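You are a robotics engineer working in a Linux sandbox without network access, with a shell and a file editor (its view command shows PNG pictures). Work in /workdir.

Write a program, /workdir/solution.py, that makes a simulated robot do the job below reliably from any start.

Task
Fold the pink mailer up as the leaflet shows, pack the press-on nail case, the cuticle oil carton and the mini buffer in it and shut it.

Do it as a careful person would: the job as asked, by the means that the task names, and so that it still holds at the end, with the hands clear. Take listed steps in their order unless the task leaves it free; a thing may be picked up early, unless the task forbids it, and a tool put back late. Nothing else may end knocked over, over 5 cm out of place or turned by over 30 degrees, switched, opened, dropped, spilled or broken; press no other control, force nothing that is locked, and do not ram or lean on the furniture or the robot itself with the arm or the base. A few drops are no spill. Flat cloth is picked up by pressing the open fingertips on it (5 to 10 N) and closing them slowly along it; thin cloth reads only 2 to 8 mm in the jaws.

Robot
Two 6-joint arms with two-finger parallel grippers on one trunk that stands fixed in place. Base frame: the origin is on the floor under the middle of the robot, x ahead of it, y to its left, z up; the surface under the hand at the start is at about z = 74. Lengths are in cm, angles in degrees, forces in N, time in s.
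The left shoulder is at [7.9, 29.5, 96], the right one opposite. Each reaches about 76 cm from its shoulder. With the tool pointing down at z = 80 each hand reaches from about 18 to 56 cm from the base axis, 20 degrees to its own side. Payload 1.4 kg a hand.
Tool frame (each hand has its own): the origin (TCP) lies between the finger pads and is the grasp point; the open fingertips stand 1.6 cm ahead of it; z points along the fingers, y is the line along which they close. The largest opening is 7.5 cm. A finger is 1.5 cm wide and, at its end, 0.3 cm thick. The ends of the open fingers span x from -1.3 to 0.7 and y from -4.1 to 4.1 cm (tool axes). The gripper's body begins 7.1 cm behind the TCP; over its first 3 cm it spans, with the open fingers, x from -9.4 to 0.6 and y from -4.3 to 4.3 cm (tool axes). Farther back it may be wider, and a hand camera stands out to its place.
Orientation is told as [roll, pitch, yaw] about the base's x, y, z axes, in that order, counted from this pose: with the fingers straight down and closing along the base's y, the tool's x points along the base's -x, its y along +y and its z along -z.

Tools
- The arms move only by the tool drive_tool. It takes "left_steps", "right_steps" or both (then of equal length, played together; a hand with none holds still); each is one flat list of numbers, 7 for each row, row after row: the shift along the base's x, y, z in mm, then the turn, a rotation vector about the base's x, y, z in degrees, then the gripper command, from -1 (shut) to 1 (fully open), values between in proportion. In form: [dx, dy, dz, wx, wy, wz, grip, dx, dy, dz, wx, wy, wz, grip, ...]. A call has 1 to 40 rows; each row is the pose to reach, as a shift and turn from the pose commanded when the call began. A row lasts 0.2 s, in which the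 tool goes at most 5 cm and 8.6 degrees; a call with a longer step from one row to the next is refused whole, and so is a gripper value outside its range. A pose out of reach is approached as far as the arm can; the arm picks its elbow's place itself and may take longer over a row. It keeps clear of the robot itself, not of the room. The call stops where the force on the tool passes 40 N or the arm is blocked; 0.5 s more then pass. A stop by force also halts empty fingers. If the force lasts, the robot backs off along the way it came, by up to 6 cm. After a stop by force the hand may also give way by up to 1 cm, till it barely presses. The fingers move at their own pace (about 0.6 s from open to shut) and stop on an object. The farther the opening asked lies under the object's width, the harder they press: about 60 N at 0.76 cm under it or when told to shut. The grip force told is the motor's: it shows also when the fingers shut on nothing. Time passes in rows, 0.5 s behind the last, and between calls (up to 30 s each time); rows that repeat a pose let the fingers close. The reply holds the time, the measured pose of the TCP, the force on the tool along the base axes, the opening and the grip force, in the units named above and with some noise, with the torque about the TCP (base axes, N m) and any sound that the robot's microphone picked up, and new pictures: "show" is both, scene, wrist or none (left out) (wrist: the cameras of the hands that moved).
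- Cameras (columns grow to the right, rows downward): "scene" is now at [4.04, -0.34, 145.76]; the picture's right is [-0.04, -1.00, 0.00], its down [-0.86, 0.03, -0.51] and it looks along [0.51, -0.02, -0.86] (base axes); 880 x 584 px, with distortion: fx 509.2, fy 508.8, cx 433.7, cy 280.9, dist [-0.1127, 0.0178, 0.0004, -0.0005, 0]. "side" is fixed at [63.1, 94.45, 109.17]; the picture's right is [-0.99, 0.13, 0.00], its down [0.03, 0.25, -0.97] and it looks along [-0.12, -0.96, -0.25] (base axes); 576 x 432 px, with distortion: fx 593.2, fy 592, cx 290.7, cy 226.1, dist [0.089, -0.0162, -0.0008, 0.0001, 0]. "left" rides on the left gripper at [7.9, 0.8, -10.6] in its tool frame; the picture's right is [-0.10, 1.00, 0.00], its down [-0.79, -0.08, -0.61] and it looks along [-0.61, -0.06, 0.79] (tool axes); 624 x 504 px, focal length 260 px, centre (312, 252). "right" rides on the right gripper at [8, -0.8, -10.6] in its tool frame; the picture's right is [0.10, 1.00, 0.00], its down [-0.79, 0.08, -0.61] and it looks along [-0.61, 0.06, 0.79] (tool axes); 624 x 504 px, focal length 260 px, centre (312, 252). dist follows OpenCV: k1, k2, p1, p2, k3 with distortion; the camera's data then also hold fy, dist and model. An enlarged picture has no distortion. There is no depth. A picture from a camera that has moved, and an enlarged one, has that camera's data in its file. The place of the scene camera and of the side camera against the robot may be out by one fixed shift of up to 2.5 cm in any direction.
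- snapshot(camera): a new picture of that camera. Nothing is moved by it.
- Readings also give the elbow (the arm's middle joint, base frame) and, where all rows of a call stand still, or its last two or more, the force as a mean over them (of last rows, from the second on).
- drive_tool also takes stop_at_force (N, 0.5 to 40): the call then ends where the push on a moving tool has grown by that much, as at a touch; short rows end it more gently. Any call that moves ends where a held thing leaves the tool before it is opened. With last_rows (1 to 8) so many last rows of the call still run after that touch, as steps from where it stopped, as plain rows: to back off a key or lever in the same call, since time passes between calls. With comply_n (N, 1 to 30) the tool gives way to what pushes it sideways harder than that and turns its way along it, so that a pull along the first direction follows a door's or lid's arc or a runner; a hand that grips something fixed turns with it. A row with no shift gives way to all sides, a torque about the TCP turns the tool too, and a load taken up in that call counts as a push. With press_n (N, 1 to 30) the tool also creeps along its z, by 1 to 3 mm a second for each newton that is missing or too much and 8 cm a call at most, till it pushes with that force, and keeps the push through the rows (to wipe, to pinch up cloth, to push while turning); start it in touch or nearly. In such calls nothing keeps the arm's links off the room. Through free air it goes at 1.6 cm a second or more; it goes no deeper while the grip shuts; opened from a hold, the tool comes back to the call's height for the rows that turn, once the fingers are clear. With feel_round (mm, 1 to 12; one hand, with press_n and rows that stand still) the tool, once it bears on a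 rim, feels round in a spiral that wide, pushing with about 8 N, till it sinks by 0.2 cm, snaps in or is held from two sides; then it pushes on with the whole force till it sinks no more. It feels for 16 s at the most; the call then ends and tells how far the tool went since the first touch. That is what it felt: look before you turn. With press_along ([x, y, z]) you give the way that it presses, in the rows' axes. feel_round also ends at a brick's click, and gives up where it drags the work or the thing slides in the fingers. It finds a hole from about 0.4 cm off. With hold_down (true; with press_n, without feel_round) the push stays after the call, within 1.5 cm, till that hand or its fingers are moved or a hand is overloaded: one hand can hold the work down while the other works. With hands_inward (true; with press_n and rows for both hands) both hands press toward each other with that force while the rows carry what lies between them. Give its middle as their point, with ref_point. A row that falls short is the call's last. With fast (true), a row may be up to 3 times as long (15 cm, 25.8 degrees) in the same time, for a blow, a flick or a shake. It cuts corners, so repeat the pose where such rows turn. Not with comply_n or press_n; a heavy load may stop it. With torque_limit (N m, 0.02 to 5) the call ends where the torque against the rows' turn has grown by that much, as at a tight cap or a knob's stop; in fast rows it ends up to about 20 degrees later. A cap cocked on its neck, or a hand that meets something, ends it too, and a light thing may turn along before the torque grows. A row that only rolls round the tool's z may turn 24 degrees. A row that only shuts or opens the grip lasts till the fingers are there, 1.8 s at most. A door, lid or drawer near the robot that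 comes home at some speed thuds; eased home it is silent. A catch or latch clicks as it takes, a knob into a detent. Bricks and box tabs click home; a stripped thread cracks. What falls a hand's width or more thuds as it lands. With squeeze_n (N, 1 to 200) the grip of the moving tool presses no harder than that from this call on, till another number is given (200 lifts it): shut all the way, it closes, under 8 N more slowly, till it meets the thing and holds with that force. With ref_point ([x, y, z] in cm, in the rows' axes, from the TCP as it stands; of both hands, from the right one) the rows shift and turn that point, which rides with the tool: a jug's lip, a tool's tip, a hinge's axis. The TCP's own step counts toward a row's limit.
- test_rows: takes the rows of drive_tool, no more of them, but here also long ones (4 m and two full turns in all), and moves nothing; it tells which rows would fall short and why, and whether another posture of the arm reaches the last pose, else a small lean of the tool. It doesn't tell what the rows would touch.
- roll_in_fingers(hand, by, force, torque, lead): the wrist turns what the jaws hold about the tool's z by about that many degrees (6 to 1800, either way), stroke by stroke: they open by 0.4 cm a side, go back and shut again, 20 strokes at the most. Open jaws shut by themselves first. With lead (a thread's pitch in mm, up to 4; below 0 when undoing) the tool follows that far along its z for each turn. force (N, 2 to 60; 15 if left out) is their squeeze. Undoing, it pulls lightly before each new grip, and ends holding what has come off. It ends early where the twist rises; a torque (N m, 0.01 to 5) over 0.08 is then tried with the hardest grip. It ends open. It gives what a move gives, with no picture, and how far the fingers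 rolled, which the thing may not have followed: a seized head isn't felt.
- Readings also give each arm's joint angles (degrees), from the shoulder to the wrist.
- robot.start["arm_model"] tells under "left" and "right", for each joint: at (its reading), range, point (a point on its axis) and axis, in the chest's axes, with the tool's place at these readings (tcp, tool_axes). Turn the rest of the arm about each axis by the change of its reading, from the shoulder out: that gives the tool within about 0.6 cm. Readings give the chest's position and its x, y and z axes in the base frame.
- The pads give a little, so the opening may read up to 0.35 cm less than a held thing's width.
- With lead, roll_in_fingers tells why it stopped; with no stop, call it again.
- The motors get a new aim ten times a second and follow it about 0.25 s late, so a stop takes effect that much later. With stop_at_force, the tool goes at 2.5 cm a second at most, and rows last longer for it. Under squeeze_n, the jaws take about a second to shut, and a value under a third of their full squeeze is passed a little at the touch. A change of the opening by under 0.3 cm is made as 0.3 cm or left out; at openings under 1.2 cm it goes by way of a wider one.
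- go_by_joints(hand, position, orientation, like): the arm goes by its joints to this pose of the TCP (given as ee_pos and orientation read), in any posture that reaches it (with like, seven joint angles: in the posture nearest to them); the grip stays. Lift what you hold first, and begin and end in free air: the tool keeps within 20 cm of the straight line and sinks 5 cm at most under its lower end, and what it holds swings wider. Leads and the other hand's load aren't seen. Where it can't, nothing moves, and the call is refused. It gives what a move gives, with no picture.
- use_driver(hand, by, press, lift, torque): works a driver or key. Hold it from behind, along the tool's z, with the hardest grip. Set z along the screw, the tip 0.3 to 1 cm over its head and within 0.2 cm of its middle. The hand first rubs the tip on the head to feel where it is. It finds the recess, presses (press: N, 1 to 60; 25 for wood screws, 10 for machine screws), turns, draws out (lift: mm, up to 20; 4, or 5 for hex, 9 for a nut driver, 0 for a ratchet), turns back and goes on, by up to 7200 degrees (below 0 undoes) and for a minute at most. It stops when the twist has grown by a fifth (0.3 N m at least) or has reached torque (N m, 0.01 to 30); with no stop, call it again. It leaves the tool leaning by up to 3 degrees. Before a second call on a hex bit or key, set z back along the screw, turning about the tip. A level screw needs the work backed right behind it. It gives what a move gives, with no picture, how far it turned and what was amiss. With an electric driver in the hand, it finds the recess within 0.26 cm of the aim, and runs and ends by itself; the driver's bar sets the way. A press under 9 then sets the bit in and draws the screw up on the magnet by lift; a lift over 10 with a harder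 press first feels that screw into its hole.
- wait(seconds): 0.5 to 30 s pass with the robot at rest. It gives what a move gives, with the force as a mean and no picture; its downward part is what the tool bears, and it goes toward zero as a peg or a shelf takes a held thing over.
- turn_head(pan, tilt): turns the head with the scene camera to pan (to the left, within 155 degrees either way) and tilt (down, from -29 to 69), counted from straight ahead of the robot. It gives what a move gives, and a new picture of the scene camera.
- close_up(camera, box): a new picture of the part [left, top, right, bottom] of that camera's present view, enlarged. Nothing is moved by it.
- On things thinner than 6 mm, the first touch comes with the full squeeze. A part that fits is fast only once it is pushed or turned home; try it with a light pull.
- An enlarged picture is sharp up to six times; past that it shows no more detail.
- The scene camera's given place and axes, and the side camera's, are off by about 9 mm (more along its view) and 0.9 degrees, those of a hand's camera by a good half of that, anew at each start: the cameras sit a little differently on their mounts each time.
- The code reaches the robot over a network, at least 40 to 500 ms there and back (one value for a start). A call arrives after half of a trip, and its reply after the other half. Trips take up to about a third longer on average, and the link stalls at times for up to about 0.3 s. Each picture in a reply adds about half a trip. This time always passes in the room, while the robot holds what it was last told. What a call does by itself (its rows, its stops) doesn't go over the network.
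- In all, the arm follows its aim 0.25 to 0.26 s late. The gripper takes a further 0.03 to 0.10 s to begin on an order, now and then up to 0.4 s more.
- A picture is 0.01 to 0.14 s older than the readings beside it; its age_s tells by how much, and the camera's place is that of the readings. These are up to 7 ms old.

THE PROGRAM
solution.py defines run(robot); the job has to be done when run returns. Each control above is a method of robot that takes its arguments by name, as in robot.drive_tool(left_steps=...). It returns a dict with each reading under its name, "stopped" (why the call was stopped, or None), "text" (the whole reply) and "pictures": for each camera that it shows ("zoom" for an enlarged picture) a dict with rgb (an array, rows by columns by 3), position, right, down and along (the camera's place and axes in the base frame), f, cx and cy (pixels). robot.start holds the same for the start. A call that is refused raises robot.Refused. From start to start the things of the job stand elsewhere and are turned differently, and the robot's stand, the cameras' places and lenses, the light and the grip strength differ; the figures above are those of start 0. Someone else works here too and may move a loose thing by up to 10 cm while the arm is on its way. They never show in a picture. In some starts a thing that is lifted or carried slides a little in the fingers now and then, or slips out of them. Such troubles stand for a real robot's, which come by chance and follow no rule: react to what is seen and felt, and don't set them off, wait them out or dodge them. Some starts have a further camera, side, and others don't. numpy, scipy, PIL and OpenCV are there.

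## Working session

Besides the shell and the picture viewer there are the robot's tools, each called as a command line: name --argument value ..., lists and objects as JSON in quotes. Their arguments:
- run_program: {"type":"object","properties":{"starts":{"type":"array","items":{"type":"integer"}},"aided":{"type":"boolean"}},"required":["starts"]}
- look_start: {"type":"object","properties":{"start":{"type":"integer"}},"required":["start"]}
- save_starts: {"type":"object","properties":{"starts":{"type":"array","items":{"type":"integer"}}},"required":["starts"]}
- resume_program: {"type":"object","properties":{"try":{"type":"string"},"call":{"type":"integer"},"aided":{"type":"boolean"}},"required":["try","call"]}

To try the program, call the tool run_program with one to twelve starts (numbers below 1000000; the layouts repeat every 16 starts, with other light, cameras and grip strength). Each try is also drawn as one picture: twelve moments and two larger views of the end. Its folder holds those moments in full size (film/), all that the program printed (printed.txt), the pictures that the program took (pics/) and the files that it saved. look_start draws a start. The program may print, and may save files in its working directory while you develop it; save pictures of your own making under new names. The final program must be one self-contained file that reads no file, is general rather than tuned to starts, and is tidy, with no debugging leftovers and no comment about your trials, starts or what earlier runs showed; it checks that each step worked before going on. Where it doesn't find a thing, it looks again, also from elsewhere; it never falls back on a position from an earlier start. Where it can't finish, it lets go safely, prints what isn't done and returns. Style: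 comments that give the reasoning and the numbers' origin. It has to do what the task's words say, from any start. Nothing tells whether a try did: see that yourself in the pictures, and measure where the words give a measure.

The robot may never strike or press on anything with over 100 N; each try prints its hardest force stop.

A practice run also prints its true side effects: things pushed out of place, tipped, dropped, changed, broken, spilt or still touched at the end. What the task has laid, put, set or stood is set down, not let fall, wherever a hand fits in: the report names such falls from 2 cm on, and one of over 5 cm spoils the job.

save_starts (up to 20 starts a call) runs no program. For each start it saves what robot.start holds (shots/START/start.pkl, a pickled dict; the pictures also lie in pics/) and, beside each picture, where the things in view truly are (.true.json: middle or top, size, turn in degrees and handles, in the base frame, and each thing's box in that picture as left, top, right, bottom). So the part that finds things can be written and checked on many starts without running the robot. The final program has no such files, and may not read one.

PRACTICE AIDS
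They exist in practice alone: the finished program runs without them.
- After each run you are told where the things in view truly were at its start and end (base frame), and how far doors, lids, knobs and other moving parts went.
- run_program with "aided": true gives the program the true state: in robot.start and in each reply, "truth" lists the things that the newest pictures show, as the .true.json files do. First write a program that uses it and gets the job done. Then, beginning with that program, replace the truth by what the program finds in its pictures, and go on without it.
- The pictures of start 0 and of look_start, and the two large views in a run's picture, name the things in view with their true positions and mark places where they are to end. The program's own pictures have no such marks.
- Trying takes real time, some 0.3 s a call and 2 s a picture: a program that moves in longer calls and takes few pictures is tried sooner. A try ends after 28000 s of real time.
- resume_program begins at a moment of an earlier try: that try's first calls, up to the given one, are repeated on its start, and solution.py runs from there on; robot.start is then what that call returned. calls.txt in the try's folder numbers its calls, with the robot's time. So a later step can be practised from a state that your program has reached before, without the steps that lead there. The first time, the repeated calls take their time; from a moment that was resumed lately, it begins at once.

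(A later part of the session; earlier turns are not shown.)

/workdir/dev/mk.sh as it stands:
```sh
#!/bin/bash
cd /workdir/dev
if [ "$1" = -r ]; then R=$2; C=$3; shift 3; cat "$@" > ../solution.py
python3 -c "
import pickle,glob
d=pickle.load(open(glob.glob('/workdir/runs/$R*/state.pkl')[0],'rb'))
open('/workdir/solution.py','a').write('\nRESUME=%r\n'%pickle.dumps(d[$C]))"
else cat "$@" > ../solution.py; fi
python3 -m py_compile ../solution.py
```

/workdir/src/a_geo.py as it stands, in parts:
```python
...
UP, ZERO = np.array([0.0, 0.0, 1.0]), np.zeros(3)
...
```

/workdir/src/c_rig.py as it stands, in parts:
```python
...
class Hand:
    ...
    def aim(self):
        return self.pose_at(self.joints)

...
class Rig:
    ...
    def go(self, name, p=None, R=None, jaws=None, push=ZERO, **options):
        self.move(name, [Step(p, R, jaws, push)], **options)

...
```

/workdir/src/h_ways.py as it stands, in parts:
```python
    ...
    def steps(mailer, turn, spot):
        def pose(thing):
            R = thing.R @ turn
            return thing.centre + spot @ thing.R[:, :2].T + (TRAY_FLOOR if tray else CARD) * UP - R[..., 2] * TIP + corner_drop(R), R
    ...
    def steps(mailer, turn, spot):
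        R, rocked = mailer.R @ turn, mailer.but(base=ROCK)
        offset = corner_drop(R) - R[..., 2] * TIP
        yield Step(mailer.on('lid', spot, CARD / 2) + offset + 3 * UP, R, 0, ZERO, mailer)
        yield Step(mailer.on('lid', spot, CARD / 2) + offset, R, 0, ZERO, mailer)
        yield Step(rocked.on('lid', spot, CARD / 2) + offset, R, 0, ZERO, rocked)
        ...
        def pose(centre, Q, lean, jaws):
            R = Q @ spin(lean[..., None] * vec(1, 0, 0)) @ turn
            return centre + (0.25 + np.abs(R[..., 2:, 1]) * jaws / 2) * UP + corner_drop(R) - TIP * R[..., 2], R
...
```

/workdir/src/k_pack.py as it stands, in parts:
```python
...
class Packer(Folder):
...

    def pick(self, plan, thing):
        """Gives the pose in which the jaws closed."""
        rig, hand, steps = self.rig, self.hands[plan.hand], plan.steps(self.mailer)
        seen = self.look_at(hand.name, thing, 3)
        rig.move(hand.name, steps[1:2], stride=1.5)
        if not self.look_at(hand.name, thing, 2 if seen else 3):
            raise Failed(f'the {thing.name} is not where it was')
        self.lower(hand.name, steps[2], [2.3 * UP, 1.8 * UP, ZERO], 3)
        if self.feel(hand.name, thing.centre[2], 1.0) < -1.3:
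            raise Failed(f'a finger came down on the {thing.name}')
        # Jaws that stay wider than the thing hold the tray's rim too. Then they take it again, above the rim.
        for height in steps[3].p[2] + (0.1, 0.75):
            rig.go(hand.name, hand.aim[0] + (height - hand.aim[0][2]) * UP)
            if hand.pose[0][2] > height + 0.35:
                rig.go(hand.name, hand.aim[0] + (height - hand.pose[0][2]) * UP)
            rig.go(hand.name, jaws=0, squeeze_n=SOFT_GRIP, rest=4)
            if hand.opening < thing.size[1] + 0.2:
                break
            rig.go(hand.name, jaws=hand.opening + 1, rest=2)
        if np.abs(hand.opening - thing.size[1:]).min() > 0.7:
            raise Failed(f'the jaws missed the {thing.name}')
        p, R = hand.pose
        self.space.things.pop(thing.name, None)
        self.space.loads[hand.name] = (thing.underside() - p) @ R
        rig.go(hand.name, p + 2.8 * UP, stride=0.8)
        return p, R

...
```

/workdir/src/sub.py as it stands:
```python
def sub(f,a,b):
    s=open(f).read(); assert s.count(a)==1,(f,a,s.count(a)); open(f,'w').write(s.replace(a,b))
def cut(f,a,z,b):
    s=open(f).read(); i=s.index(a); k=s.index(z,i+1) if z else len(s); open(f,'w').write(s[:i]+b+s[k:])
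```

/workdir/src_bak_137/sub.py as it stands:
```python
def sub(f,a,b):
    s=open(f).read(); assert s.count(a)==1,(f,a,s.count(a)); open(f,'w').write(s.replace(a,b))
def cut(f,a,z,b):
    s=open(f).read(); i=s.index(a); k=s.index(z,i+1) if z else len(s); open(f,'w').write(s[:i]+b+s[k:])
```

```bash
cd /workdir/src; ./lg 137_start64 714 860 | cut -c1-250; echo; ./lg 137_start68 681 815 | cut -c1-250; echo; ./lg 137_start75 717 830 | cut -c1-250
```

```text
714 goods tray[-39.2 26 0]17
== 714 bend the tuck flap 2358s
714 SLIDE [39 -6.8 -100.1] [37 -3 -150] [6.5 -8.6] front
716 look r 0.5 front~90/91 
720 grip front 0.22
726 stock {lid=-57 x=36.8 y=-3.4 yaw=-150}
726 SLIDE [36.7 -3.9 -149.8] [40 -3 -160] [6.5 -8.6] front
728 look l 0.6 front~90/90 
732 grip front 0.22
738 stock {x=39.5 y=-2.1 yaw=-161}
738 PLAN carry 0.3 r| l
745 look r 0.3 lid~-59/-58 tuck~0/1 
747 grip tuck 0.22
757 measure r 0.5 lid~-51/-50 tuck~80/79 {lid=-50 tuck=79}
== 757 shut the lid 2563s
757 PLAN tuck_in 1.3 r| l
766 look r 0.2 lid~-50/-51 tuck~79/78 {topL=88 innerL=91}
769-773 follow tuck 136/79 [1.2 3.9 2.5] {lid=-27}
775 measure r 0.6 lid~-18/-27 tuck~64/79 
Trying to shut the lid: the jaws did not get over the fold.
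791 stock lid~-40/-44 tuck~76/78 {lid=-44}
== 791 bend the tuck flap 2678s
791 PLAN carry 0.3 r| l
798 look r 0.6 lid~-44/-44 tuck~80/78 
802 grip tuck 0.22
812 measure r 0.1 lid~-44/-43 tuck~82/82 {tuck=82}
== 812 shut the lid 2830s
812 PLAN tuck_in 1.3 r| l
821 look r 0.1 lid~-43/-44 tuck~83/82 
824-828 follow tuck 136/142 [0.3 2.1 5.6] {tuck=142}
830 measure r 0.2 lid~-44/-44 tuck~138/142 
830-836 follow lid 39/40 tuck 140/144 [3.3 3 2.1] {lid=40 tuck=144}
840 measure r 0.4 lid~42/42 tuck~119/145 {y=-3.1 yaw=-158}
840-844 follow lid 72/74 tuck 126/132 [4.5 6.6 4.5] {lid=74 tuck=132}
855 stock lid~91/91 tuck~94/88 {lid=91 tuck=88}
The mailer is folded, packed and shut.

681 look_in buffer[5.4 0.3 0.3]-86 true[5.1 0.4 0.3]-89 t0 True
== 681 bend the tuck flap 2185s
682 SLIDE [34.3 -9.7 -81.8] [40 -9 -160] [4 -8.6] front
684 look r 0.7 front~90/91 
688 grip front 0.23
694 stock {x=39.2 yaw=-161}
694 PLAN carry 0.6 r| l
701 look r 0.5 lid~-66/-65 tuck~0/1 
705 grip tuck 0.23
715 measure r 0.7 lid~-53/-53 tuck~79/78 {lid=-53 tuck=78}
== 715 shut the lid 2312s
715 PLAN tuck_in 1.1 r| l
724 look r 0.2 lid~-52/-53 tuck~80/78 {topL=91 innerL=90}
727-731 follow tuck 136/78 [0.8 2.9 1.8] {lid=-30}
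733 measure r 0.5 lid~-23/-30 tuck~74/78 
Trying to shut the lid: the jaws did not get over the fold.
749 stock lid~-43/-49 tuck~75/78 {lid=-49}
== 749 bend the tuck flap 2423s
749 PLAN carry 0.3 r| l
756 look r 0.3 lid~-48/-49 tuck~79/78 
758 grip tuck 0.23
768 measure r 0.3 lid~-48/-48 tuck~82/82 {tuck=82}
== 768 shut the lid 2574s
768 PLAN tuck_in 1.2 r| l
777 look r 0.1 lid~-48/-48 tuck~85/82 
780-784 follow tuck 135/137 [-4.8 6.5 0.2] {tuck=137}
786 measure r 0.2 lid~-49/-50 tuck~140/137 
786-794 follow lid 39/38 [5.3 5.6 0.9] {lid=38 tuck=143}
798 measure r 0.4 lid~39/39 tuck~140/143 
798-802 follow lid 71/71 tuck 127/134 [5.6 6.2 2.8] {lid=71 tuck=134}
813 stock lid~93/91 tuck~83/89 wingR~109/89 {lid=91 tuck=89}
The mailer is folded, packed and shut.

717 goods tray[-15.6 25.3 0]69
== 717 bend the tuck flap 2699s
717 SLIDE [38 -8.8 -89.9] [40 0 -160] [6.5 -8.6] front
719 look r 0.4 front~90/90 
723 grip front 0.21
729 stock {x=38.5 y=-0.3 yaw=-160}
729 PLAN carry 0.3 r| l
736 look r 0.5 lid~-61/-60 tuck~0/0 
738 grip tuck 0.21
748 measure r 0.7 lid~-53/-52 tuck~81/80 {lid=-52 tuck=80}
== 748 shut the lid 2839s
748 PLAN tuck_in 1.3 r| l
757 look r 0.3 lid~-51/-52 tuck~81/80 {topL=89 innerL=92}
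760-764 follow tuck 136/80 [1.1 3.3 3.7] {back=91 lid=-28}
766 measure r 1.2 lid~-25/-28 tuck~76/80 
Trying to shut the lid: the jaws did not get over the fold.
782 stock lid~-43/-45 tuck~77/80 {lid=-45}
== 782 shut the lid 2948s
782 PLAN tuck_in 1.3 r| l
789 look r 0.2 lid~-44/-46 tuck~80/80 
792-796 follow tuck 136/142 [0.4 3.9 5.6] {tuck=142}
798 measure r 0.2 lid~-44/-46 tuck~147/142 
798-807 follow lid 39/39 tuck 140/146 [2.7 4.1 2.7] {lid=39 tuck=146}
811 measure r 0.2 lid~38/39 tuck~137/146 
811-816 follow lid 72/74 tuck 126/130 [3.5 8.7 3.9] {lid=74 tuck=130}
827 stock lid~90/91 tuck~92/88 wingR~75/89 {lid=91 tuck=88 x=37.7}
The mailer is folded, packed and shut.
```

```bash
cd /workdir/src; cat mk.sh; ./mk.sh -r 137_start77 620 -d 'TRIES=3; MAX_TIME=6000; K0=7; STOP_AT="tuck"'; grep -n "STOP_AT\|K0" z_debug.py | cut -c1-200
```

```text
#!/bin/bash
# mk.sh            final program;   mk.sh [-r RUN CALL] -d 'python settings' [extra files]   debug build
cd /workdir/src
R=; if [ "$1" = -r ]; then R=$2; C=$3; shift 3; fi
cat [a-p]_*.py > ../solution.py
if [ "$1" = -d ]; then cat z_debug.py >> ../solution.py; echo "$2" >> ../solution.py; shift 2; [ -n "$1" ] && cat "$@" >> ../solution.py; fi
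[ -n "$R" ] && python3 -c "
import pickle,glob
d=pickle.load(open(glob.glob('/workdir/runs/$R/state.pkl')[0],'rb'))
open('/workdir/solution.py','a').write('\nRESUME=%r\n'%d[$C])"
python3 -m py_compile ../solution.py
3:RESUME=None; STOP_AT=None; MAX_TIME=9000; K0=None; WATCH=None
45:            s.spy.n=st['n']; s.spy.T={**st['T'],**s.spy.T}; s.k0=K0 or st['k']; d=dec(st['job'])
130:        if STOP_AT and STOP_AT in stage[0][0]: s.mark(stage[0][0]); raise Quit
```

```bash
cd /workdir/runs/137_start77; sed -n 618,623p calls.txt | cut -c1-120; sed -n 28,60p /workdir/src/z_debug.py | cut -c1-220
```

```text
618 1295.0 s close_up
619 1295.3 s close_up
620 1295.6 s close_up
621 1295.9 s snapshot
622 1296.3 s close_up
623 1296.8 s snapshot
    if isinstance(o,np.ndarray) and o.size>9999: return ('#zero',o.shape) if o.ndim==3 else o.round(1).clip(-30,30)
    return o
def dec(o):
    if isinstance(o,dict): return {k:dec(v) for k,v in o.items()}
    if isinstance(o,tuple) and o and isinstance(o[0],str):
        if o[0]=='#way': return holds_table()[o[1]]
        if o[0]=='#zero': return np.zeros(o[1],np.uint8)
        if o[0]=='#obj': c=globals()[o[1]]; x=c.__new__(c); x.__dict__.update(dec(o[2])); return x.but() if o[1]=='Mailer' else x
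    return o
class Quit(Exception): pass
class J(Job):
    def __init__(s,robot):
        st=pickle.loads(zlib.decompress(base64.b64decode(RESUME))) if RESUME and robot.start.get('t',1)>0 else None
        if st: robot.start.update({h+k:v for h in HANDS for k,v in (('_ee_pos',(30,0,90)),('_orientation',(0,0,0)),('_opening',0),('_ft_force',(0,0,0))) if h+k not in robot.start})
        if st: robot.start['pictures']={h:dict(rgb=np.full((99,99,3),128,np.uint8),position=vec(50,0,130),along=-UP,right=vec(0,-1,0),down=vec(-1,0,0),f=50,cx=50,cy=50) for h in HANDS}
        s.spy=Spy(robot); super().__init__(s.spy); s.marks={}; s.old={}; s.t0=time.time(); s.k=0; s.k0=0
        if st:
            s.spy.n=st['n']; s.spy.T={**st['T'],**s.spy.T}; s.k0=K0 or st['k']; d=dec(st['job'])
            for h in HANDS:
                H=s.hands[h]; H.__dict__.update(d['hands'][h].__dict__)
                if len(H.causes)!=6*len(H.fixes): H.fixes=H.fixes[:0]; H.readings=ik(h,*H.raw)[0]
            s.space.__dict__.update(d['space'].__dict__); s.__dict__.update({k:v for k,v in d.items() if k not in ('hands','space')})
            if s.mailer: s.old=dict(s.mailer.angle)
            if not isinstance(s.tray_home,Thing): s.tray_home=s.space.things[TRAY]
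            s.woods={h:w if np.ndim(w)==2 else [w] for h,w in s.woods.items()}
        f0=s.rig.follow
        def follow(name,steps,*a,**kw):
            n=s.spy.n; M=f0(name,steps,*a,**kw); k=[k for k in PANELS if abs(steps[0].mailer.angle[k]-steps[-1].mailer.angle[k])>1]
            if s.spy.T: s.rig.picture(name)
            print(f' {n}-{s.spy.n} follow',*[f'{c} {M.angle[c]:.0f}/{s.true().angle[c]:.0f}' for c in k],s.hands[name].force@M.R,s.changes()); return M
        s.rig.follow=follow; m0=s.rig.move; TR=open('trace.txt','w',buffering=1)
        def move(name,steps,*a,**kw):
            try: m0(name,steps,*a,**kw)
```

resume_program --try "137_start77" --call 620 --aided true

```text
start 77: the program ran to its end; ended at 1501 s after 112 calls; force stops 0; side effects: none; picture: runs/138_start77/film.png
truly, at the start (base frame, cm): pink mailer middle [34.6, -12.1, 74.1], turned -148.0 degrees; press-on nail case middle [62.6, 8.4, 75.2], turned -180.0 degrees; pink mailer inside top [34.9, -12.4, 74.3], turned -148.0 degrees; cuticle oil carton middle [62.6, 15.6, 75.2], turned -180.0 degrees; mini buffer middle [62.6, 21.2, 75.2], turned -180.0 degrees; pink mailer back wall middle [39.5, -19.8, 74.1], turned to -0.0 degrees (shut 90.0, open 0.0); pink mailer right back ear middle [29.2, -26.1, 74.1], turned to 0.0 degrees (shut 90.0, open 0.0); pink mailer right outer wall middle [23.6, -19.0, 74.1], turned to -0.0 degrees (shut 90.0, open 0.0); pink mailer lid middle [44.2, -27.3, 74.1], turned to -0.0 degrees (shut 90.0, open 0.0); pink mailer left front ear middle [40.1, 1.9, 74.1], turned to -0.0 degrees (shut 90.0, open 0.0); pink mailer front wall middle [29.8, -4.5, 74.1], turned to 0.0 degrees (shut 90.0, open 0.0); pink mailer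 left back ear middle [49.7, -13.2, 74.1], turned to 0.0 degrees (shut 90.0, open 0.0); pink mailer left outer wall middle [45.6, -5.2, 74.1], turned to -0.0 degrees (shut 90.0, open 0.0); pink mailer right wall top middle [20.7, -20.9, 74.1], turned to 0.0 degrees (shut 90.0, open 0.0); pink mailer right lid wing middle [34.9, -33.2, 74.1], turned to 0.0 degrees (shut 90.0, open 0.0); pink mailer right front ear middle [19.6, -11.0, 74.1], turned to -0.0 degrees (shut 90.0, open 0.0)
truly, at the end (base frame, cm): pink mailer middle [38.2, -8.6, 74.1], turned -90.0 degrees; press-on nail case middle [62.0, 9.3, 75.2], turned -179.0 degrees; pink mailer inside top [38.6, -8.6, 74.3], turned -90.0 degrees; cuticle oil carton middle [62.1, 16.8, 75.3], turned -179.0 degrees; mini buffer middle [61.7, 23.7, 75.2], turned -179.0 degrees; mailer leaflet middle [63.6, -49.7, 87.3], turned -120.0 degrees; pink mailer right lid wing middle [48.9, -17.3, 84.6], turned to 89.6 degrees (shut 90.0, open 0.0); pink mailer right wall top middle [38.2, -18.1, 80.5], turned to 80.3 degrees (shut 90.0, open 0.0); pink mailer right outer wall middle [38.2, -18.4, 77.3], turned to 89.6 degrees (shut 90.0, open 0.0); pink mailer right inner wall middle [38.2, -17.7, 77.5], turned to 98.9 degrees (shut 90.0, open 0.0); pink mailer right front ear middle [34.9, -18.1, 77.2], turned to 89.5 degrees (shut 90.0, open 0.0); pink mailer right back ear middle [41.5, -18.1, 77.2], turned to 89.5 degrees (shut 90.0, open 0.0)
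truly, parts that move: pink mailer back wall turns from 90 (shut) to 0 (open) degrees: -0 at the start, -0 to 147 on the way, 89.1 at the end; pink mailer right back ear turns from 90 (shut) to 0 (open) degrees: 0 at the start, -27.3 to 165.3 on the way, 89.5 at the end; pink mailer right outer wall turns from 90 (shut) to 0 (open) degrees: -0 at the start, -0.8 to 90.4 on the way, 89.6 at the end; pink mailer lid turns from 90 (shut) to 0 (open) degrees: -0 at the start, -124.5 to 5 on the way, -69.3 at the end; pink mailer left front ear turns from 90 (shut) to 0 (open) degrees: -0 at the start, -45.6 to 172 on the way, 89.5 at the end; pink mailer front wall turns from 90 (shut) to 0 (open) degrees: 0 at the start, 0 to 152.9 on the way, 89.2 at the end; pink mailer left back ear turns from 90 (shut) to 0 (open) degrees: 0 at the start, -27.3 to 171.9 on the way, 89.5 at the end; pink mailer left outer wall turns from 90 (shut) to 0 (open) degrees: -0 at the start, -0 to 90.7 on the way, 89.6 at the end
Not done: pack the press-on nail case, pack the cuticle oil carton, pack the mini buffer, set the wings square, shut the lid, bend the tuck flap.
```

```bash
cd /workdir/src; ./lg 138_start77 | cut -c1-300; ./tt2 138_start77 626 740 | cut -c1-110 | grep -v "o7.51"; ls /workdir/runs/138_start77/pics | tr '\n' ' ' | cut -c1-900
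```

```text
== 620 pack the press-on nail case 0s
622 stock {topR=80 innerR=99 topL=81 innerL=98 x=40.3 y=-9.9 yaw=-97}
626 goods tray[-29.9 17.1 0]-83 case[-22.5 17.8 0.4]-82 true[-22.8 17.7 0.4]-82 t0 carton[-31.4 16.5 0.4]-82 true[-31.9 16.5 0.4]-82 t0 buffer[-36.9 1
626 PLAN pick_and_put 1.5 l [0 -16 -2.6 1.8 180] z[0.5 0.2 -0.8] x[-0.9 0.1 -0.5]
628 look_at True 0.4
630 look_at True 0.4
Trying to pack the press-on nail case: the jaws missed the press-on nail case.
648 stock 
== 648 pack the press-on nail case 50s
650 stock 
654 goods tray[-30.2 17.1 0]-83 case[-22.9 17.8 0.4]-82 true[-23.1 17.7 0.4]-82 t0 carton[-31.6 16.5 0.4]-82 true[-32.1 16.5 0.4]-82 t0 buffer[-37.2 1
654 PLAN pick_and_put 1.5 l [0 -16 -2.6 1.8 180] z[0.5 0.2 -0.8] x[-0.9 0.1 -0.5]
656 look_at True 0.2
658 look_at True 0.2
Trying to pack the press-on nail case: the jaws missed the press-on nail case.
676 stock 
== 676 pack the press-on nail case 106s
678 stock 
682 goods tray[-30.5 17.1 0]-83 case[-23.2 17.7 0.4]-83 true[-23.5 17.7 0.4]-82 t0 carton[-31.9 16.5 0.4]-82 true[-32.3 16.5 0.4]-82 t0 buffer[-37.5 1
682 SLIDE [40.2 -10.1 -97] [37 -9 -90] [-4 -8.6] front
684 look l 0.7 front~90/89 
688 grip front 0.22
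694 stock {x=38.2 y=-8.6 yaw=-90}
694 PLAN pick_and_put 1.5 l [0 -16 -2.6 1.8 180] z[0.5 0.2 -0.8] x[-0.9 0.1 -0.5]
696 look_at True 0.3
698 look_at True 0.4
Trying to pack the press-on nail case: the jaws missed the press-on nail case.
716 stock 
== 716 put the tray back 187s
716 PLAN press_on 2.5 l [0 -0] z[-0 0.3 -1] x[1 0 -0]
718 look_at True 0.3
726 stock 
730 goods tray[-25.1 23.7 0]-90 case[-17.6 23.8 0.4]-89 true[-17.9 23.8 0.4]-89 t0 carton[-25.1 23.8 0.4]-89 true[-25.4 23.9 0.5]-89 t90 buffer[-31.9 
732 stock 
Not done: pack the press-on nail case, pack the cuticle oil carton, pack the mini buffer, set the wings square, shut the lid, bend the tuck flap.
635 l [-22.3 17.9 1] [0.1 -0.1 0] [-0 -0 -0] F[-3 -8 2] o5.48
636 l [-22.3 17.9 1] [0.1 -0.1 0.1] [-0 -0 -0] F[-2 -8 2] o6.47
637 l [-22.4 17.6 1.1] [0.2 0.2 0.6] [1 -0 -0] F[-2 -4 -2] o6.47
638 l [-22.4 17.5 1.2] [0.1 0.3 0.5] [1 -0 -0] F[-1 -4 -2] o5.48
639 l [-22.3 17.5 1.3] [0.1 0.3 0.4] [1 -0 -0] F[-2 -4 -2] o6.47
640 l [-22.3 17.5 1.3] [0.1 0.3 0.4] [1 -0 -0] F[-2 -5 -1] o6.47
641 l [-22.4 17.7 1.6] [0 -0.2 -0.4] [-0 -0 -1] F[-3 -13 0] o6.47
642 l [-22.5 17.7 1.6] [0.1 0 -0] [0 0 -1] F[-3 -10 1] o6.47
643 l [-22.5 17.7 1.7] [0.2 0 -0] [0 -0 -1] F[-3 -11 1] o7.47
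644 l [-22.4 14.5 7] [0.5 -0.2 0.7] [1 -0 -1] F[2 11 -1] o7.47
645 l [-22.6 14.6 13.8] [0.2 -0.1 0.8] [1 -0 -0] F[0 2 -3] o7.47
646 l [-54.7 -8.3 37.7] [0 -0.1 -0.3] [-1 0 0] F[-1 4 5] o7.47
655 l [-22.9 17.9 8] [0 -0.2 -0] [-0 0 -0] F[-3 -12 -1] o7.47
657 l [-22.9 17.9 3.7] [0 -0.1 -0.3] [-0 -0 -1] F[1 1 3] o7.47
659 l [-22.9 18 3.3] [0 -0.2 -0.1] [-1 -0 -0] F[1 4 2] o7.47
660 l [-22.9 17.7 2.8] [0.1 -0.2 -0.1] [-0 -0 0] F[2 4 2] o7.47
661 l [-23.1 17.1 0.5] [0.3 0.5 0.3] [1 -1 0] p[0 0 -3] F[0 0 5] o7.47
663 l [-22.9 17.8 1.1] [0.1 -0.2 -0] [-0 -0 0] F[1 2 2] o5.48
664 l [-22.9 17.8 1.1] [0.1 -0.2 -0] [-0 -0 0] F[1 1 2] o6.47
665 l [-23 17.4 1.2] [0.2 0.2 0.5] [1 -1 0] F[-1 -6 -3] o6.47
666 l [-23 17.3 1.3] [0.1 0.2 0.4] [1 -0 0] F[1 -2 -3] o5.51
667 l [-23 17.3 1.3] [0.1 0.2 0.4] [1 -0 0] F[-1 -3 -3] o6.51
668 l [-23 17.3 1.3] [0.1 0.2 0.4] [1 -0 0] F[-0 -3 -3] o6.51
669 l [-23 17.4 1.4] [0.1 -0.1 -0.1] [0 -0 0] F[-2 -11 2] o6.51
670 l [-23.2 17.4 1.5] [0.1 0 -0.1] [0 -0 0] F[-2 -11 1] o6.51
683 l [-4.4 -5.7 9.1] [0.4 -0.2 -0.2] [-0 -0 0] F[-6 -6 -0] o4.51
685 l [-4.3 -5.6 2.8] [0.3 -0.3 0] [-0 -0 -1] F[0 1 2] o4.51
686 l [-4 -5.8 2.6] [0.3 -0.3 0.3] [-0 0 -1] F[-0 1 1] o4.51
687 l [-4.4 -6.3 2.8] [0.6 0 0.3] [0 -1 -1] F[-5 -4 -1] o4.51
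688 l [-4.3 -6.2 2.9] [0.6 -0 0.2] [0 -1 -1] F[-3 -1 -1] o0.22
689 l [-4.6 -8.8 2.9] [0.3 -0.9 -0] [-1 -0 0] p[0 0 -2] F[6 9 3] o0.22
690 l [-4.5 -4.4 3] [0 -0.5 -0.1] [-1 0 -0] F[-6 -4 -1] o3.0
691 l [-4.7 -4.5 8.7] [0.2 -0.4 0.2] [-0 -0 -0] F[2 0 -3] o3.0
692 l [-53.9 1.8 37.5] [-0.3 -0.1 -0.1] [-1 1 -0] F[-3 4 5] o7.47
695 l [-19.5 22.7 7.7] [-0.2 -0.2 0.3] [-0 0 -1] F[-5 -10 1] o7.47
697 l [-19.6 22.7 3.7] [-0.1 -0.2 -0.2] [-0 -0 -0] F[-0 0 2] o7.47
699 l [-19.5 22.7 3.3] [-0.1 -0.3 -0] [-0 -0 -0] F[4 8 -1] o7.47
700 l [-19.8 22.3 2.5] [0 -0.2 0.3] [0 -0 -0] F[3 10 -1] o7.47
701 l [-19.9 22 0.7] [0.3 0.2 0.6] [1 -1 -0] p[0 0 -3] F[0 -1 4] o7.47
702 l [-19.7 22.6 1] [0.1 -0.3 0.1] [-0 -0 -0] F[0 -1 1] o7.47
703 l [-19.6 22.8 1] [-0 -0.5 0] [-1 0 -0] F[-2 -7 1] o5.48
704 l [-19.5 22.8 1] [-0 -0.5 0] [-1 0 -0] F[-3 -9 2] o6.47
705 l [-19.7 22.3 1] [0.1 -0 0.7] [0 -0 -0] F[-1 -3 -4] o6.47
706 l [-19.8 22.2 1] [0.2 0.1 0.7] [1 -1 -0] F[-0 -1 -3] o5.51
707 l [-19.8 22.2 1] [0.2 0.1 0.7] [1 -1 -0] F[0 -1 -3] o6.51
708 l [-19.8 22.2 1] [0.2 0.1 0.7] [1 -1 -0] F[-0 -1 -3] o6.51
709 l [-19.9 22.3 1.1] [0.1 -0.1 -0.1] [-0 -0 -0] F[-4 -11 2] o6.51
710 l [-20 22.5 1.4] [0 -0.2 -0.3] [-0 -0 -0] F[-4 -13 1] o6.51
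717 l [-27.6 22.7 6.4] [0.2 -0.3 0] [0 -0 -1] F[-2 -12 0] o0.0
719 l [-27.6 22.7 2.1] [0.1 -0.3 -0.7] [-0 -0 -1] F[-0 0 2] o0.0
720 l [-27.6 22.9 1.8] [0.2 -0.5 -1.4] [-1 -0 -1] p[0 0 -6] F[-1 -8 14] o0.0
721 l [-27.6 23 0.9] [0.2 -0.6 -0.5] [-1 -0 -1] p[0 0 -10] F[1 7 10] o0.0
722 l [-21.2 24.1 -0.7] [-1.7 0.3 1.1] [0 2 1] p[6 3 -10] F[-5 -12 8] o0.0
723 l [-21.2 23.9 2.3] [0.1 0.1 1] [1 -0 -1] F[-1 -0 -2] o0.0
724 l [-53.7 0.6 37.6] [-0.3 -0.2 -0.2] [-1 0 0] F[-1 4 4] o7.47
671_zoom.json 671_zoom.png 672_scene.json 672_scene.png 673_zoom.json 673_zoom.png 674_scene.json 674_scene.png 675_zoom.json 675_zoom.png 676_zoom.json 676_zoom.png 677_zoom.json 677_zoom.png 679_left.json 679_left.png 681_left.json 681_left.png 698_scene.json 698_scene.png 699_zoom.json 699_zoom.png 700_scene.json 700_scene.png 701_zoom.json 701_zoom.png 702_scene.json 702_scene.png 703_zoom.json 703_zoom.png 704_zoom.json 704_zoom.png 705_zoom.json 705_zoom.png 707_left.json 707_left.png 709_left.json 709_left.png 726_scene.json 726_scene.png 727_zoom.json 727_zoom.png 728_scene.json 728_scene.png 729_zoom.json 729_zoom.png 730_scene.json 730_scene.png 731_zoom.json 731_zoom.png 732_zoom.json 732_zoom.png 733_zoom.json 733_zoom.png 735_left.json 735_left.png 744_scene.json 744_scene.png 745_zoom.json 745_zoom.png 747_left.json 747_left.png 749_left.json 749_left.png 766_scene.json 766
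```

```bash
cd /workdir/src; cat > e1.py <<'E'
from sub import *
sub('k_pack.py','''        for height in steps[3].p[2] + (0.1, 0.75):
            rig.go(hand.name, hand.aim[0] + (height - hand.aim[0][2]) * UP)
            if hand.pose[0][2] > height + 0.35:
                rig.go(hand.name, hand.aim[0] + (height - hand.pose[0][2]) * UP)
''','''        for rise in (0.1, 0.7, 0.95):
            self.hover(hand.name, steps[3].p[2] + rise)
''')
sub('k_pack.py','''    def pick(self, plan, thing):''','''    def hover(self, name, height):
        """Friction holds a hand back from so small a move, so what it still lacks of the height is added to its aim."""
        hand = self.hands[name]
        lack = height - hand.aim[0][2]
        for _ in range(4):
            self.rig.go(name, hand.aim[0] + lack * UP)
            lack = np.clip(height - hand.pose[0][2], -0.6, 0.6)
            if -0.3 < lack < 0.2:
                break

    def pick(self, plan, thing):''')
E
python3 e1.py; ./mk.sh -r 137_start77 620 -d 'TRIES=3; MAX_TIME=6000; K0=7; STOP_AT="tuck"'
```

```text
(no output)
```

resume_program --try "137_start77" --call 620 --aided true

```text
start 77: the program ran to its end; ended at 1740 s after 207 calls; force stops 0; side effects: none; picture: runs/139_start77/film.png
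truly, at the start (base frame, cm): pink mailer middle [34.6, -12.1, 74.1], turned -148.0 degrees; press-on nail case middle [62.6, 8.4, 75.2], turned -180.0 degrees; pink mailer inside top [34.9, -12.4, 74.3], turned -148.0 degrees; cuticle oil carton middle [62.6, 15.6, 75.2], turned -180.0 degrees; mini buffer middle [62.6, 21.2, 75.2], turned -180.0 degrees; pink mailer back wall middle [39.5, -19.8, 74.1], turned to -0.0 degrees (shut 90.0, open 0.0); pink mailer right back ear middle [29.2, -26.1, 74.1], turned to 0.0 degrees (shut 90.0, open 0.0); pink mailer right outer wall middle [23.6, -19.0, 74.1], turned to -0.0 degrees (shut 90.0, open 0.0); pink mailer lid middle [44.2, -27.3, 74.1], turned to -0.0 degrees (shut 90.0, open 0.0); pink mailer left front ear middle [40.1, 1.9, 74.1], turned to -0.0 degrees (shut 90.0, open 0.0); pink mailer front wall middle [29.8, -4.5, 74.1], turned to 0.0 degrees (shut 90.0, open 0.0); pink mailer left back ear middle [49.7, -13.2, 74.1], turned to 0.0 degrees (shut 90.0, open 0.0); pink mailer left outer wall middle [45.6, -5.2, 74.1], turned to -0.0 degrees (shut 90.0, open 0.0); pink mailer right wall top middle [20.7, -20.9, 74.1], turned to 0.0 degrees (shut 90.0, open 0.0); pink mailer right lid wing middle [34.9, -33.2, 74.1], turned to 0.0 degrees (shut 90.0, open 0.0); pink mailer right front ear middle [19.6, -11.0, 74.1], turned to -0.0 degrees (shut 90.0, open 0.0)
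truly, at the end (base frame, cm): pink mailer middle [39.0, -6.0, 74.1], turned -160.0 degrees; press-on nail case middle [43.0, -7.0, 75.1], turned 23.0 degrees; pink mailer inside top [39.2, -6.4, 74.3], turned -160.0 degrees; cuticle oil carton middle [39.5, -2.6, 75.1], turned 20.0 degrees; mini buffer middle [34.0, -8.4, 75.1], turned 111.0 degrees; mailer leaflet middle [63.6, -49.7, 87.3], turned -120.0 degrees
truly, parts that move: pink mailer back wall turns from 90 (shut) to 0 (open) degrees: -0 at the start, -0 to 91.2 on the way, 91.2 at the end; pink mailer right back ear turns from 90 (shut) to 0 (open) degrees: 0 at the start, 0 to 89.5 on the way, 89.5 at the end; pink mailer right outer wall turns from 90 (shut) to 0 (open) degrees: -0 at the start, -0 to 89.6 on the way, 89.6 at the end; pink mailer lid turns from 90 (shut) to 0 (open) degrees: -0 at the start, -90 to 91.1 on the way, 91.1 at the end; pink mailer left front ear turns from 90 (shut) to 0 (open) degrees: -0 at the start, -0 to 90.1 on the way, 89.9 at the end; pink mailer front wall turns from 90 (shut) to 0 (open) degrees: 0 at the start, 0 to 89.5 on the way, 89.2 at the end; pink mailer left back ear turns from 90 (shut) to 0 (open) degrees: 0 at the start, 0 to 90 on the way, 90 at the end; pink mailer left outer wall turns from 90 (shut) to 0 (open) degrees: -0 at the start, -0 to 90.4 on the way, 89.6 at the end
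The mailer is folded, packed and shut.
```

```bash
cd /workdir/src; ./lg 139_start77 | cut -c1-200; ./tt2 139_start77 626 700 | cut -c1-110 | grep -v "o7.5"
```

```text
== 620 pack the press-on nail case 0s
622 stock {topR=80 innerR=99 topL=81 innerL=98 x=40.3 y=-9.9 yaw=-97}
626 goods tray[-29.9 17.1 0]-83 case[-22.5 17.8 0.4]-82 true[-22.8 17.7 0.4]-82 t0 carton[-31.4 16.5 0.4]-82 true[-31.9 16.5 0.4]-82 t0 buffer[-36.9 1
626 PLAN pick_and_put 1.5 l [0 -16 -2.6 1.8 180] z[0.5 0.2 -0.8] x[-0.9 0.1 -0.5]
628 look_at True 0.4
630 look_at True 0.3
649 in_hand [-0.4 -0.1 0]
655 PLAN look_in 2.5 r [0 0] z[0 0 -1] x[1 -0 0]
658 look_in case[-3.3 1.5 0.3]1 true[-3.4 1.5 0.3]1 t0 True
== 658 pack the cuticle oil carton 78s
661 stock 
664 goods tray[-30 17.6 0]-84 carton[-31.4 17.1 0.4]-83 true[-31.7 17.4 0.4]-83 t0 buffer[-36.9 16.5 0.4]-83 true[-37.2 16.7 0.4]-83 t0
664 PLAN pick_and_put 2.0 l [0 16 -2 -2.9 180] z[0.5 -0.2 -0.8] x[-0.9 -0.1 -0.5]
666 look_at True 0.3
668 look_at True 0.4
680 in_hand [0.7 0.4 0]
688 PLAN look_in 2.5 r [0 0] z[0 0 -1] x[1 -0 0]
691 look_in carton[-1.3 -2.8 0.3]0 true[-1.3 -3 0.2]0 t0 True
== 691 pack the mini buffer 150s
694 stock 
696 goods tray[-30 17.6 0]-84 buffer[-37 16.5 0.4]-83 true[-37.2 16.6 0.4]-83 t0
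696 PLAN pick_and_put 1.9 l [0 16 5.8 0.8 270] z[0.2 0.5 -0.8] x[0.1 -0.9 -0.5]
698 look_at True 0.3
700 look_at True 0.3
710 in_hand [-0.2 0.2 0]
716 PLAN look_in 2.5 r [0 0] z[0 0 -1] x[1 0 0]
719 look_in buffer[5.5 0.5 0.3]-89 true[5.5 0.4 0.3]-89 t0 True
== 719 put the tray back 212s
719 PLAN press_on 2.5 l [0 -0] z[-0 0.3 -1] x[1 0.1 -0]
722 look_at True 0.0
730 stock 
731 goods tray[-25 20.9 0]-84
== 731 bend the tuck flap 240s
731 SLIDE [40.1 -10 -96.5] [37 -9 -160] [4 -8.6] front
733 look r 0.6 front~90/89 
736 grip front 0.22
742 stock {x=36.2 yaw=-160}
742 PLAN carry 0.3 r| l
749 look r 0.6 lid~-73/-70 tuck~0/0 {topL=83 innerL=96}
753 grip tuck 0.22
763 measure r 0.5 lid~-55/-55 tuck~79/78 {lid=-55 tuck=78}
== 763 shut the lid 361s
765 SLIDE [36.3 -10.2 -160.6] [40 -6 -160] [6.5 -8.6] front
767 look l 0.2 front~90/89 
769 grip front 0.22
775 stock {lid=-57 x=39.9 y=-6.6}
775 PLAN tuck_in 1.0 r| l
782 look r 0.1 lid~-57/-57 tuck~79/78 
785-789 follow tuck 136/144 [-0.9 4.7 1.2] {tuck=144 topL=86}
791 measure r 0.1 lid~-56/-59 tuck~143/144 {lid=-59}
791-802 follow lid 39/39 tuck 140/147 [3.6 5.8 1.8] {lid=39 tuck=147 topL=88 innerL=92}
806 measure r 0.5 lid~40/39 tuck~137/146 
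806-810 follow lid 72/72 tuck 126/133 [4.6 7.4 6.3] {lid=72 tuck=133}
>> 817 right the arm would meet the robot's body; short by 1.3 cm and 2.0 degrees)
Trying to shut the lid: the right hand fell short: the arm would meet the robot's body.
827 stock lid~91/91 tuck~98/89 {lid=91 tuck=89 x=39.0}
The mailer is folded, packed and shut.
636 l [-22.5 17.1 1] [0.2 0.4 0.3] [1 -0 -0] F[1 5 -1] o5.51
637 l [-22.5 17.1 1] [0.1 0.4 0.3] [1 -0 -0] F[1 5 -2] o6.51
638 l [-22.5 17.1 1] [0.1 0.4 0.6] [1 -0 -0] F[-1 -3 -2] o6.51
639 l [-22.4 17.5 1.7] [0 0 0.5] [1 -0 -0] F[-1 -4 -2] o6.51
640 l [-22.5 17.4 1.7] [0.1 0.1 0.5] [1 -0 -0] F[-1 -1 -3] o5.48
641 l [-22.5 17.4 1.7] [0.2 0.1 0.5] [1 -0 -0] F[0 2 -3] o6.47
642 l [-22.5 17.8 1.7] [0.1 -0.2 0.2] [0 0 -0] F[-0 -1 1] o6.47
643 l [-22.5 17.5 1.8] [0.1 -0 0.3] [1 -0 -0] F[-1 -4 -2] o6.47
644 l [-22.5 17.5 1.8] [0.1 -0 0.3] [1 -0 -0] F[0 -1 0] o5.14
645 l [-22.7 17.4 3.4] [0.2 0.2 1.3] [1 -0 -0] F[0 -2 -4] o5.14
646 l [-18.5 -0.5 4.1] [0.3 -0.1 0.5] [0 -0 -0] F[1 7 -3] o5.14
647 l [-3 1.9 9.2] [0.4 -0.1 0] [0 -0 -1] F[-6 -6 0] o5.14
650 l [-3.8 1.6 9] [0.5 -0 0.6] [0 -0 -1] F[-1 -2 -4] o5.14
651 l [-3.5 1.9 5.7] [0.2 -0.3 -0.1] [0 -0 -1] F[1 1 2] o5.14
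652 l [-3.4 1.6 4.7] [0.3 -0.3 -0.2] [0 -0 -1] F[-1 2 3] o5.14
653 l [-3.9 0.9 1.8] [0.8 0.3 0.4] [1 -1 -1] p[0 0 -2] F[-2 -0 7] o5.14
654 l [-4 0.8 1.4] [0.9 0.4 0.8] [2 -1 -1] p[0 0 -2] F[-1 -1 3] o6.14
655 l [-3.4 1.5 9.6] [0.4 -0.2 0.6] [1 -1 -1] F[-1 -0 -4] o6.14
656 l [-54.8 -8.1 37.3] [0.1 -0.2 0.1] [0 0 -1] F[-0 0 2] o7.44
657 r [-0.1 0.1 11.9] [0.1 -0.1 0.1] [-1 -0 -1] F[5 -6 -1] o7.47
659 r [34.8 2.4 37.3] [0.3 0.3 0.2] [0 -0 -0] F[-1 1 -2] o7.47
665 l [-31.3 17.2 8] [-0.1 -0 -0.1] [-0 0 -1] F[-2 -10 0] o4.55
667 l [-31.4 17.2 3.8] [-0.1 -0.1 -0.4] [-0 -0 -1] F[2 1 3] o4.55
669 l [-31.3 17.4 3.5] [-0.1 -0.2 -0.2] [-0 0 0] F[1 7 -1] o4.55
670 l [-31.3 16.8 2.4] [-0.2 0.1 0.1] [0 0 0] F[1 0 2] o4.55
671 l [-31.4 16.4 0.7] [-0.2 0.8 0.3] [2 0 1] p[0 0 -3] F[1 -11 4] o4.55
672 l [-31.3 17.3 1.4] [-0.3 -0.1 -0.4] [0 0 1] F[0 -8 2] o4.55
673 l [-31.3 17.7 1.4] [-0.3 -0.5 -0.8] [-1 0 1] F[1 -6 2] o4.55
674 l [-31.3 18 1.1] [-0.4 -0.7 -0.8] [-1 0 1] F[1 -0 3] o4.55
675 l [-31.3 18 0.9] [-0.4 -0.7 -0.6] [-1 0 1] F[1 -5 2] o1.78
676 l [-31 17.4 2.6] [-0.3 0.5 1.1] [2 0 -0] F[-0 -1 -4] o1.78
677 l [-18.3 -1 4.2] [0.1 -0.4 -0.2] [-1 0 -0] F[-1 -1 2] o1.78
678 l [-1.9 -2.7 9.1] [-0 -0.2 -0.3] [-0 1 -1] F[-0 1 2] o1.78
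681 l [-0.8 -2.9 8.2] [0.3 -0.1 0] [0 -0 -0] F[-5 -8 -1] o1.78
682 l [-0.5 -2.6 4.5] [0 -0.3 -0.3] [-0 -0 -1] F[-0 1 2] o1.78
683 l [-0.5 -2.7 3.4] [0.1 -0.4 -0.4] [-1 0 -1] F[0 1 2] o1.78
684 l [-0.6 -2.8 1.8] [0.2 -0.5 -0.4] [-1 0 -1] F[-1 2 3] o1.78
685 l [-0.5 -2.2 1.7] [0.2 -0.2 -0.4] [-0 -0 -0] F[-5 -9 0] o1.78
686 l [-0.6 -2.3 1.3] [0.3 0.1 -0.7] [1 -1 -0] p[0 0 -2] F[-7 -11 7] o1.78
687 l [-0.7 -2.3 1.1] [0.4 0.2 -0.5] [1 -1 -0] p[0 0 -2] F[-4 -7 5] o2.74
688 l [-0.4 -2.1 7.8] [0.2 -0.1 0.9] [1 -1 0] F[0 -1 -3] o2.77
690 r [-0 0 11.9] [0 -0 0.1] [-0 -0 -0] F[3 -3 1] o7.47
692 r [35 2.4 37.5] [0.1 0.2 -0.1] [-0 -0 -0] F[-1 1 -3] o7.47
697 l [-37.1 16.3 8.1] [0.1 0.2 -0.1] [-0 -0 -1] F[-0 -10 0] o5.22
699 l [-36.7 16.7 3.8] [-0.2 -0.2 -0.4] [-1 0 0] F[1 0 4] o5.22
```

```bash
cd /workdir/src; ./mk.sh -d 'TRIES=7; MAX_TIME=7000'
```

```text
(no output)
```

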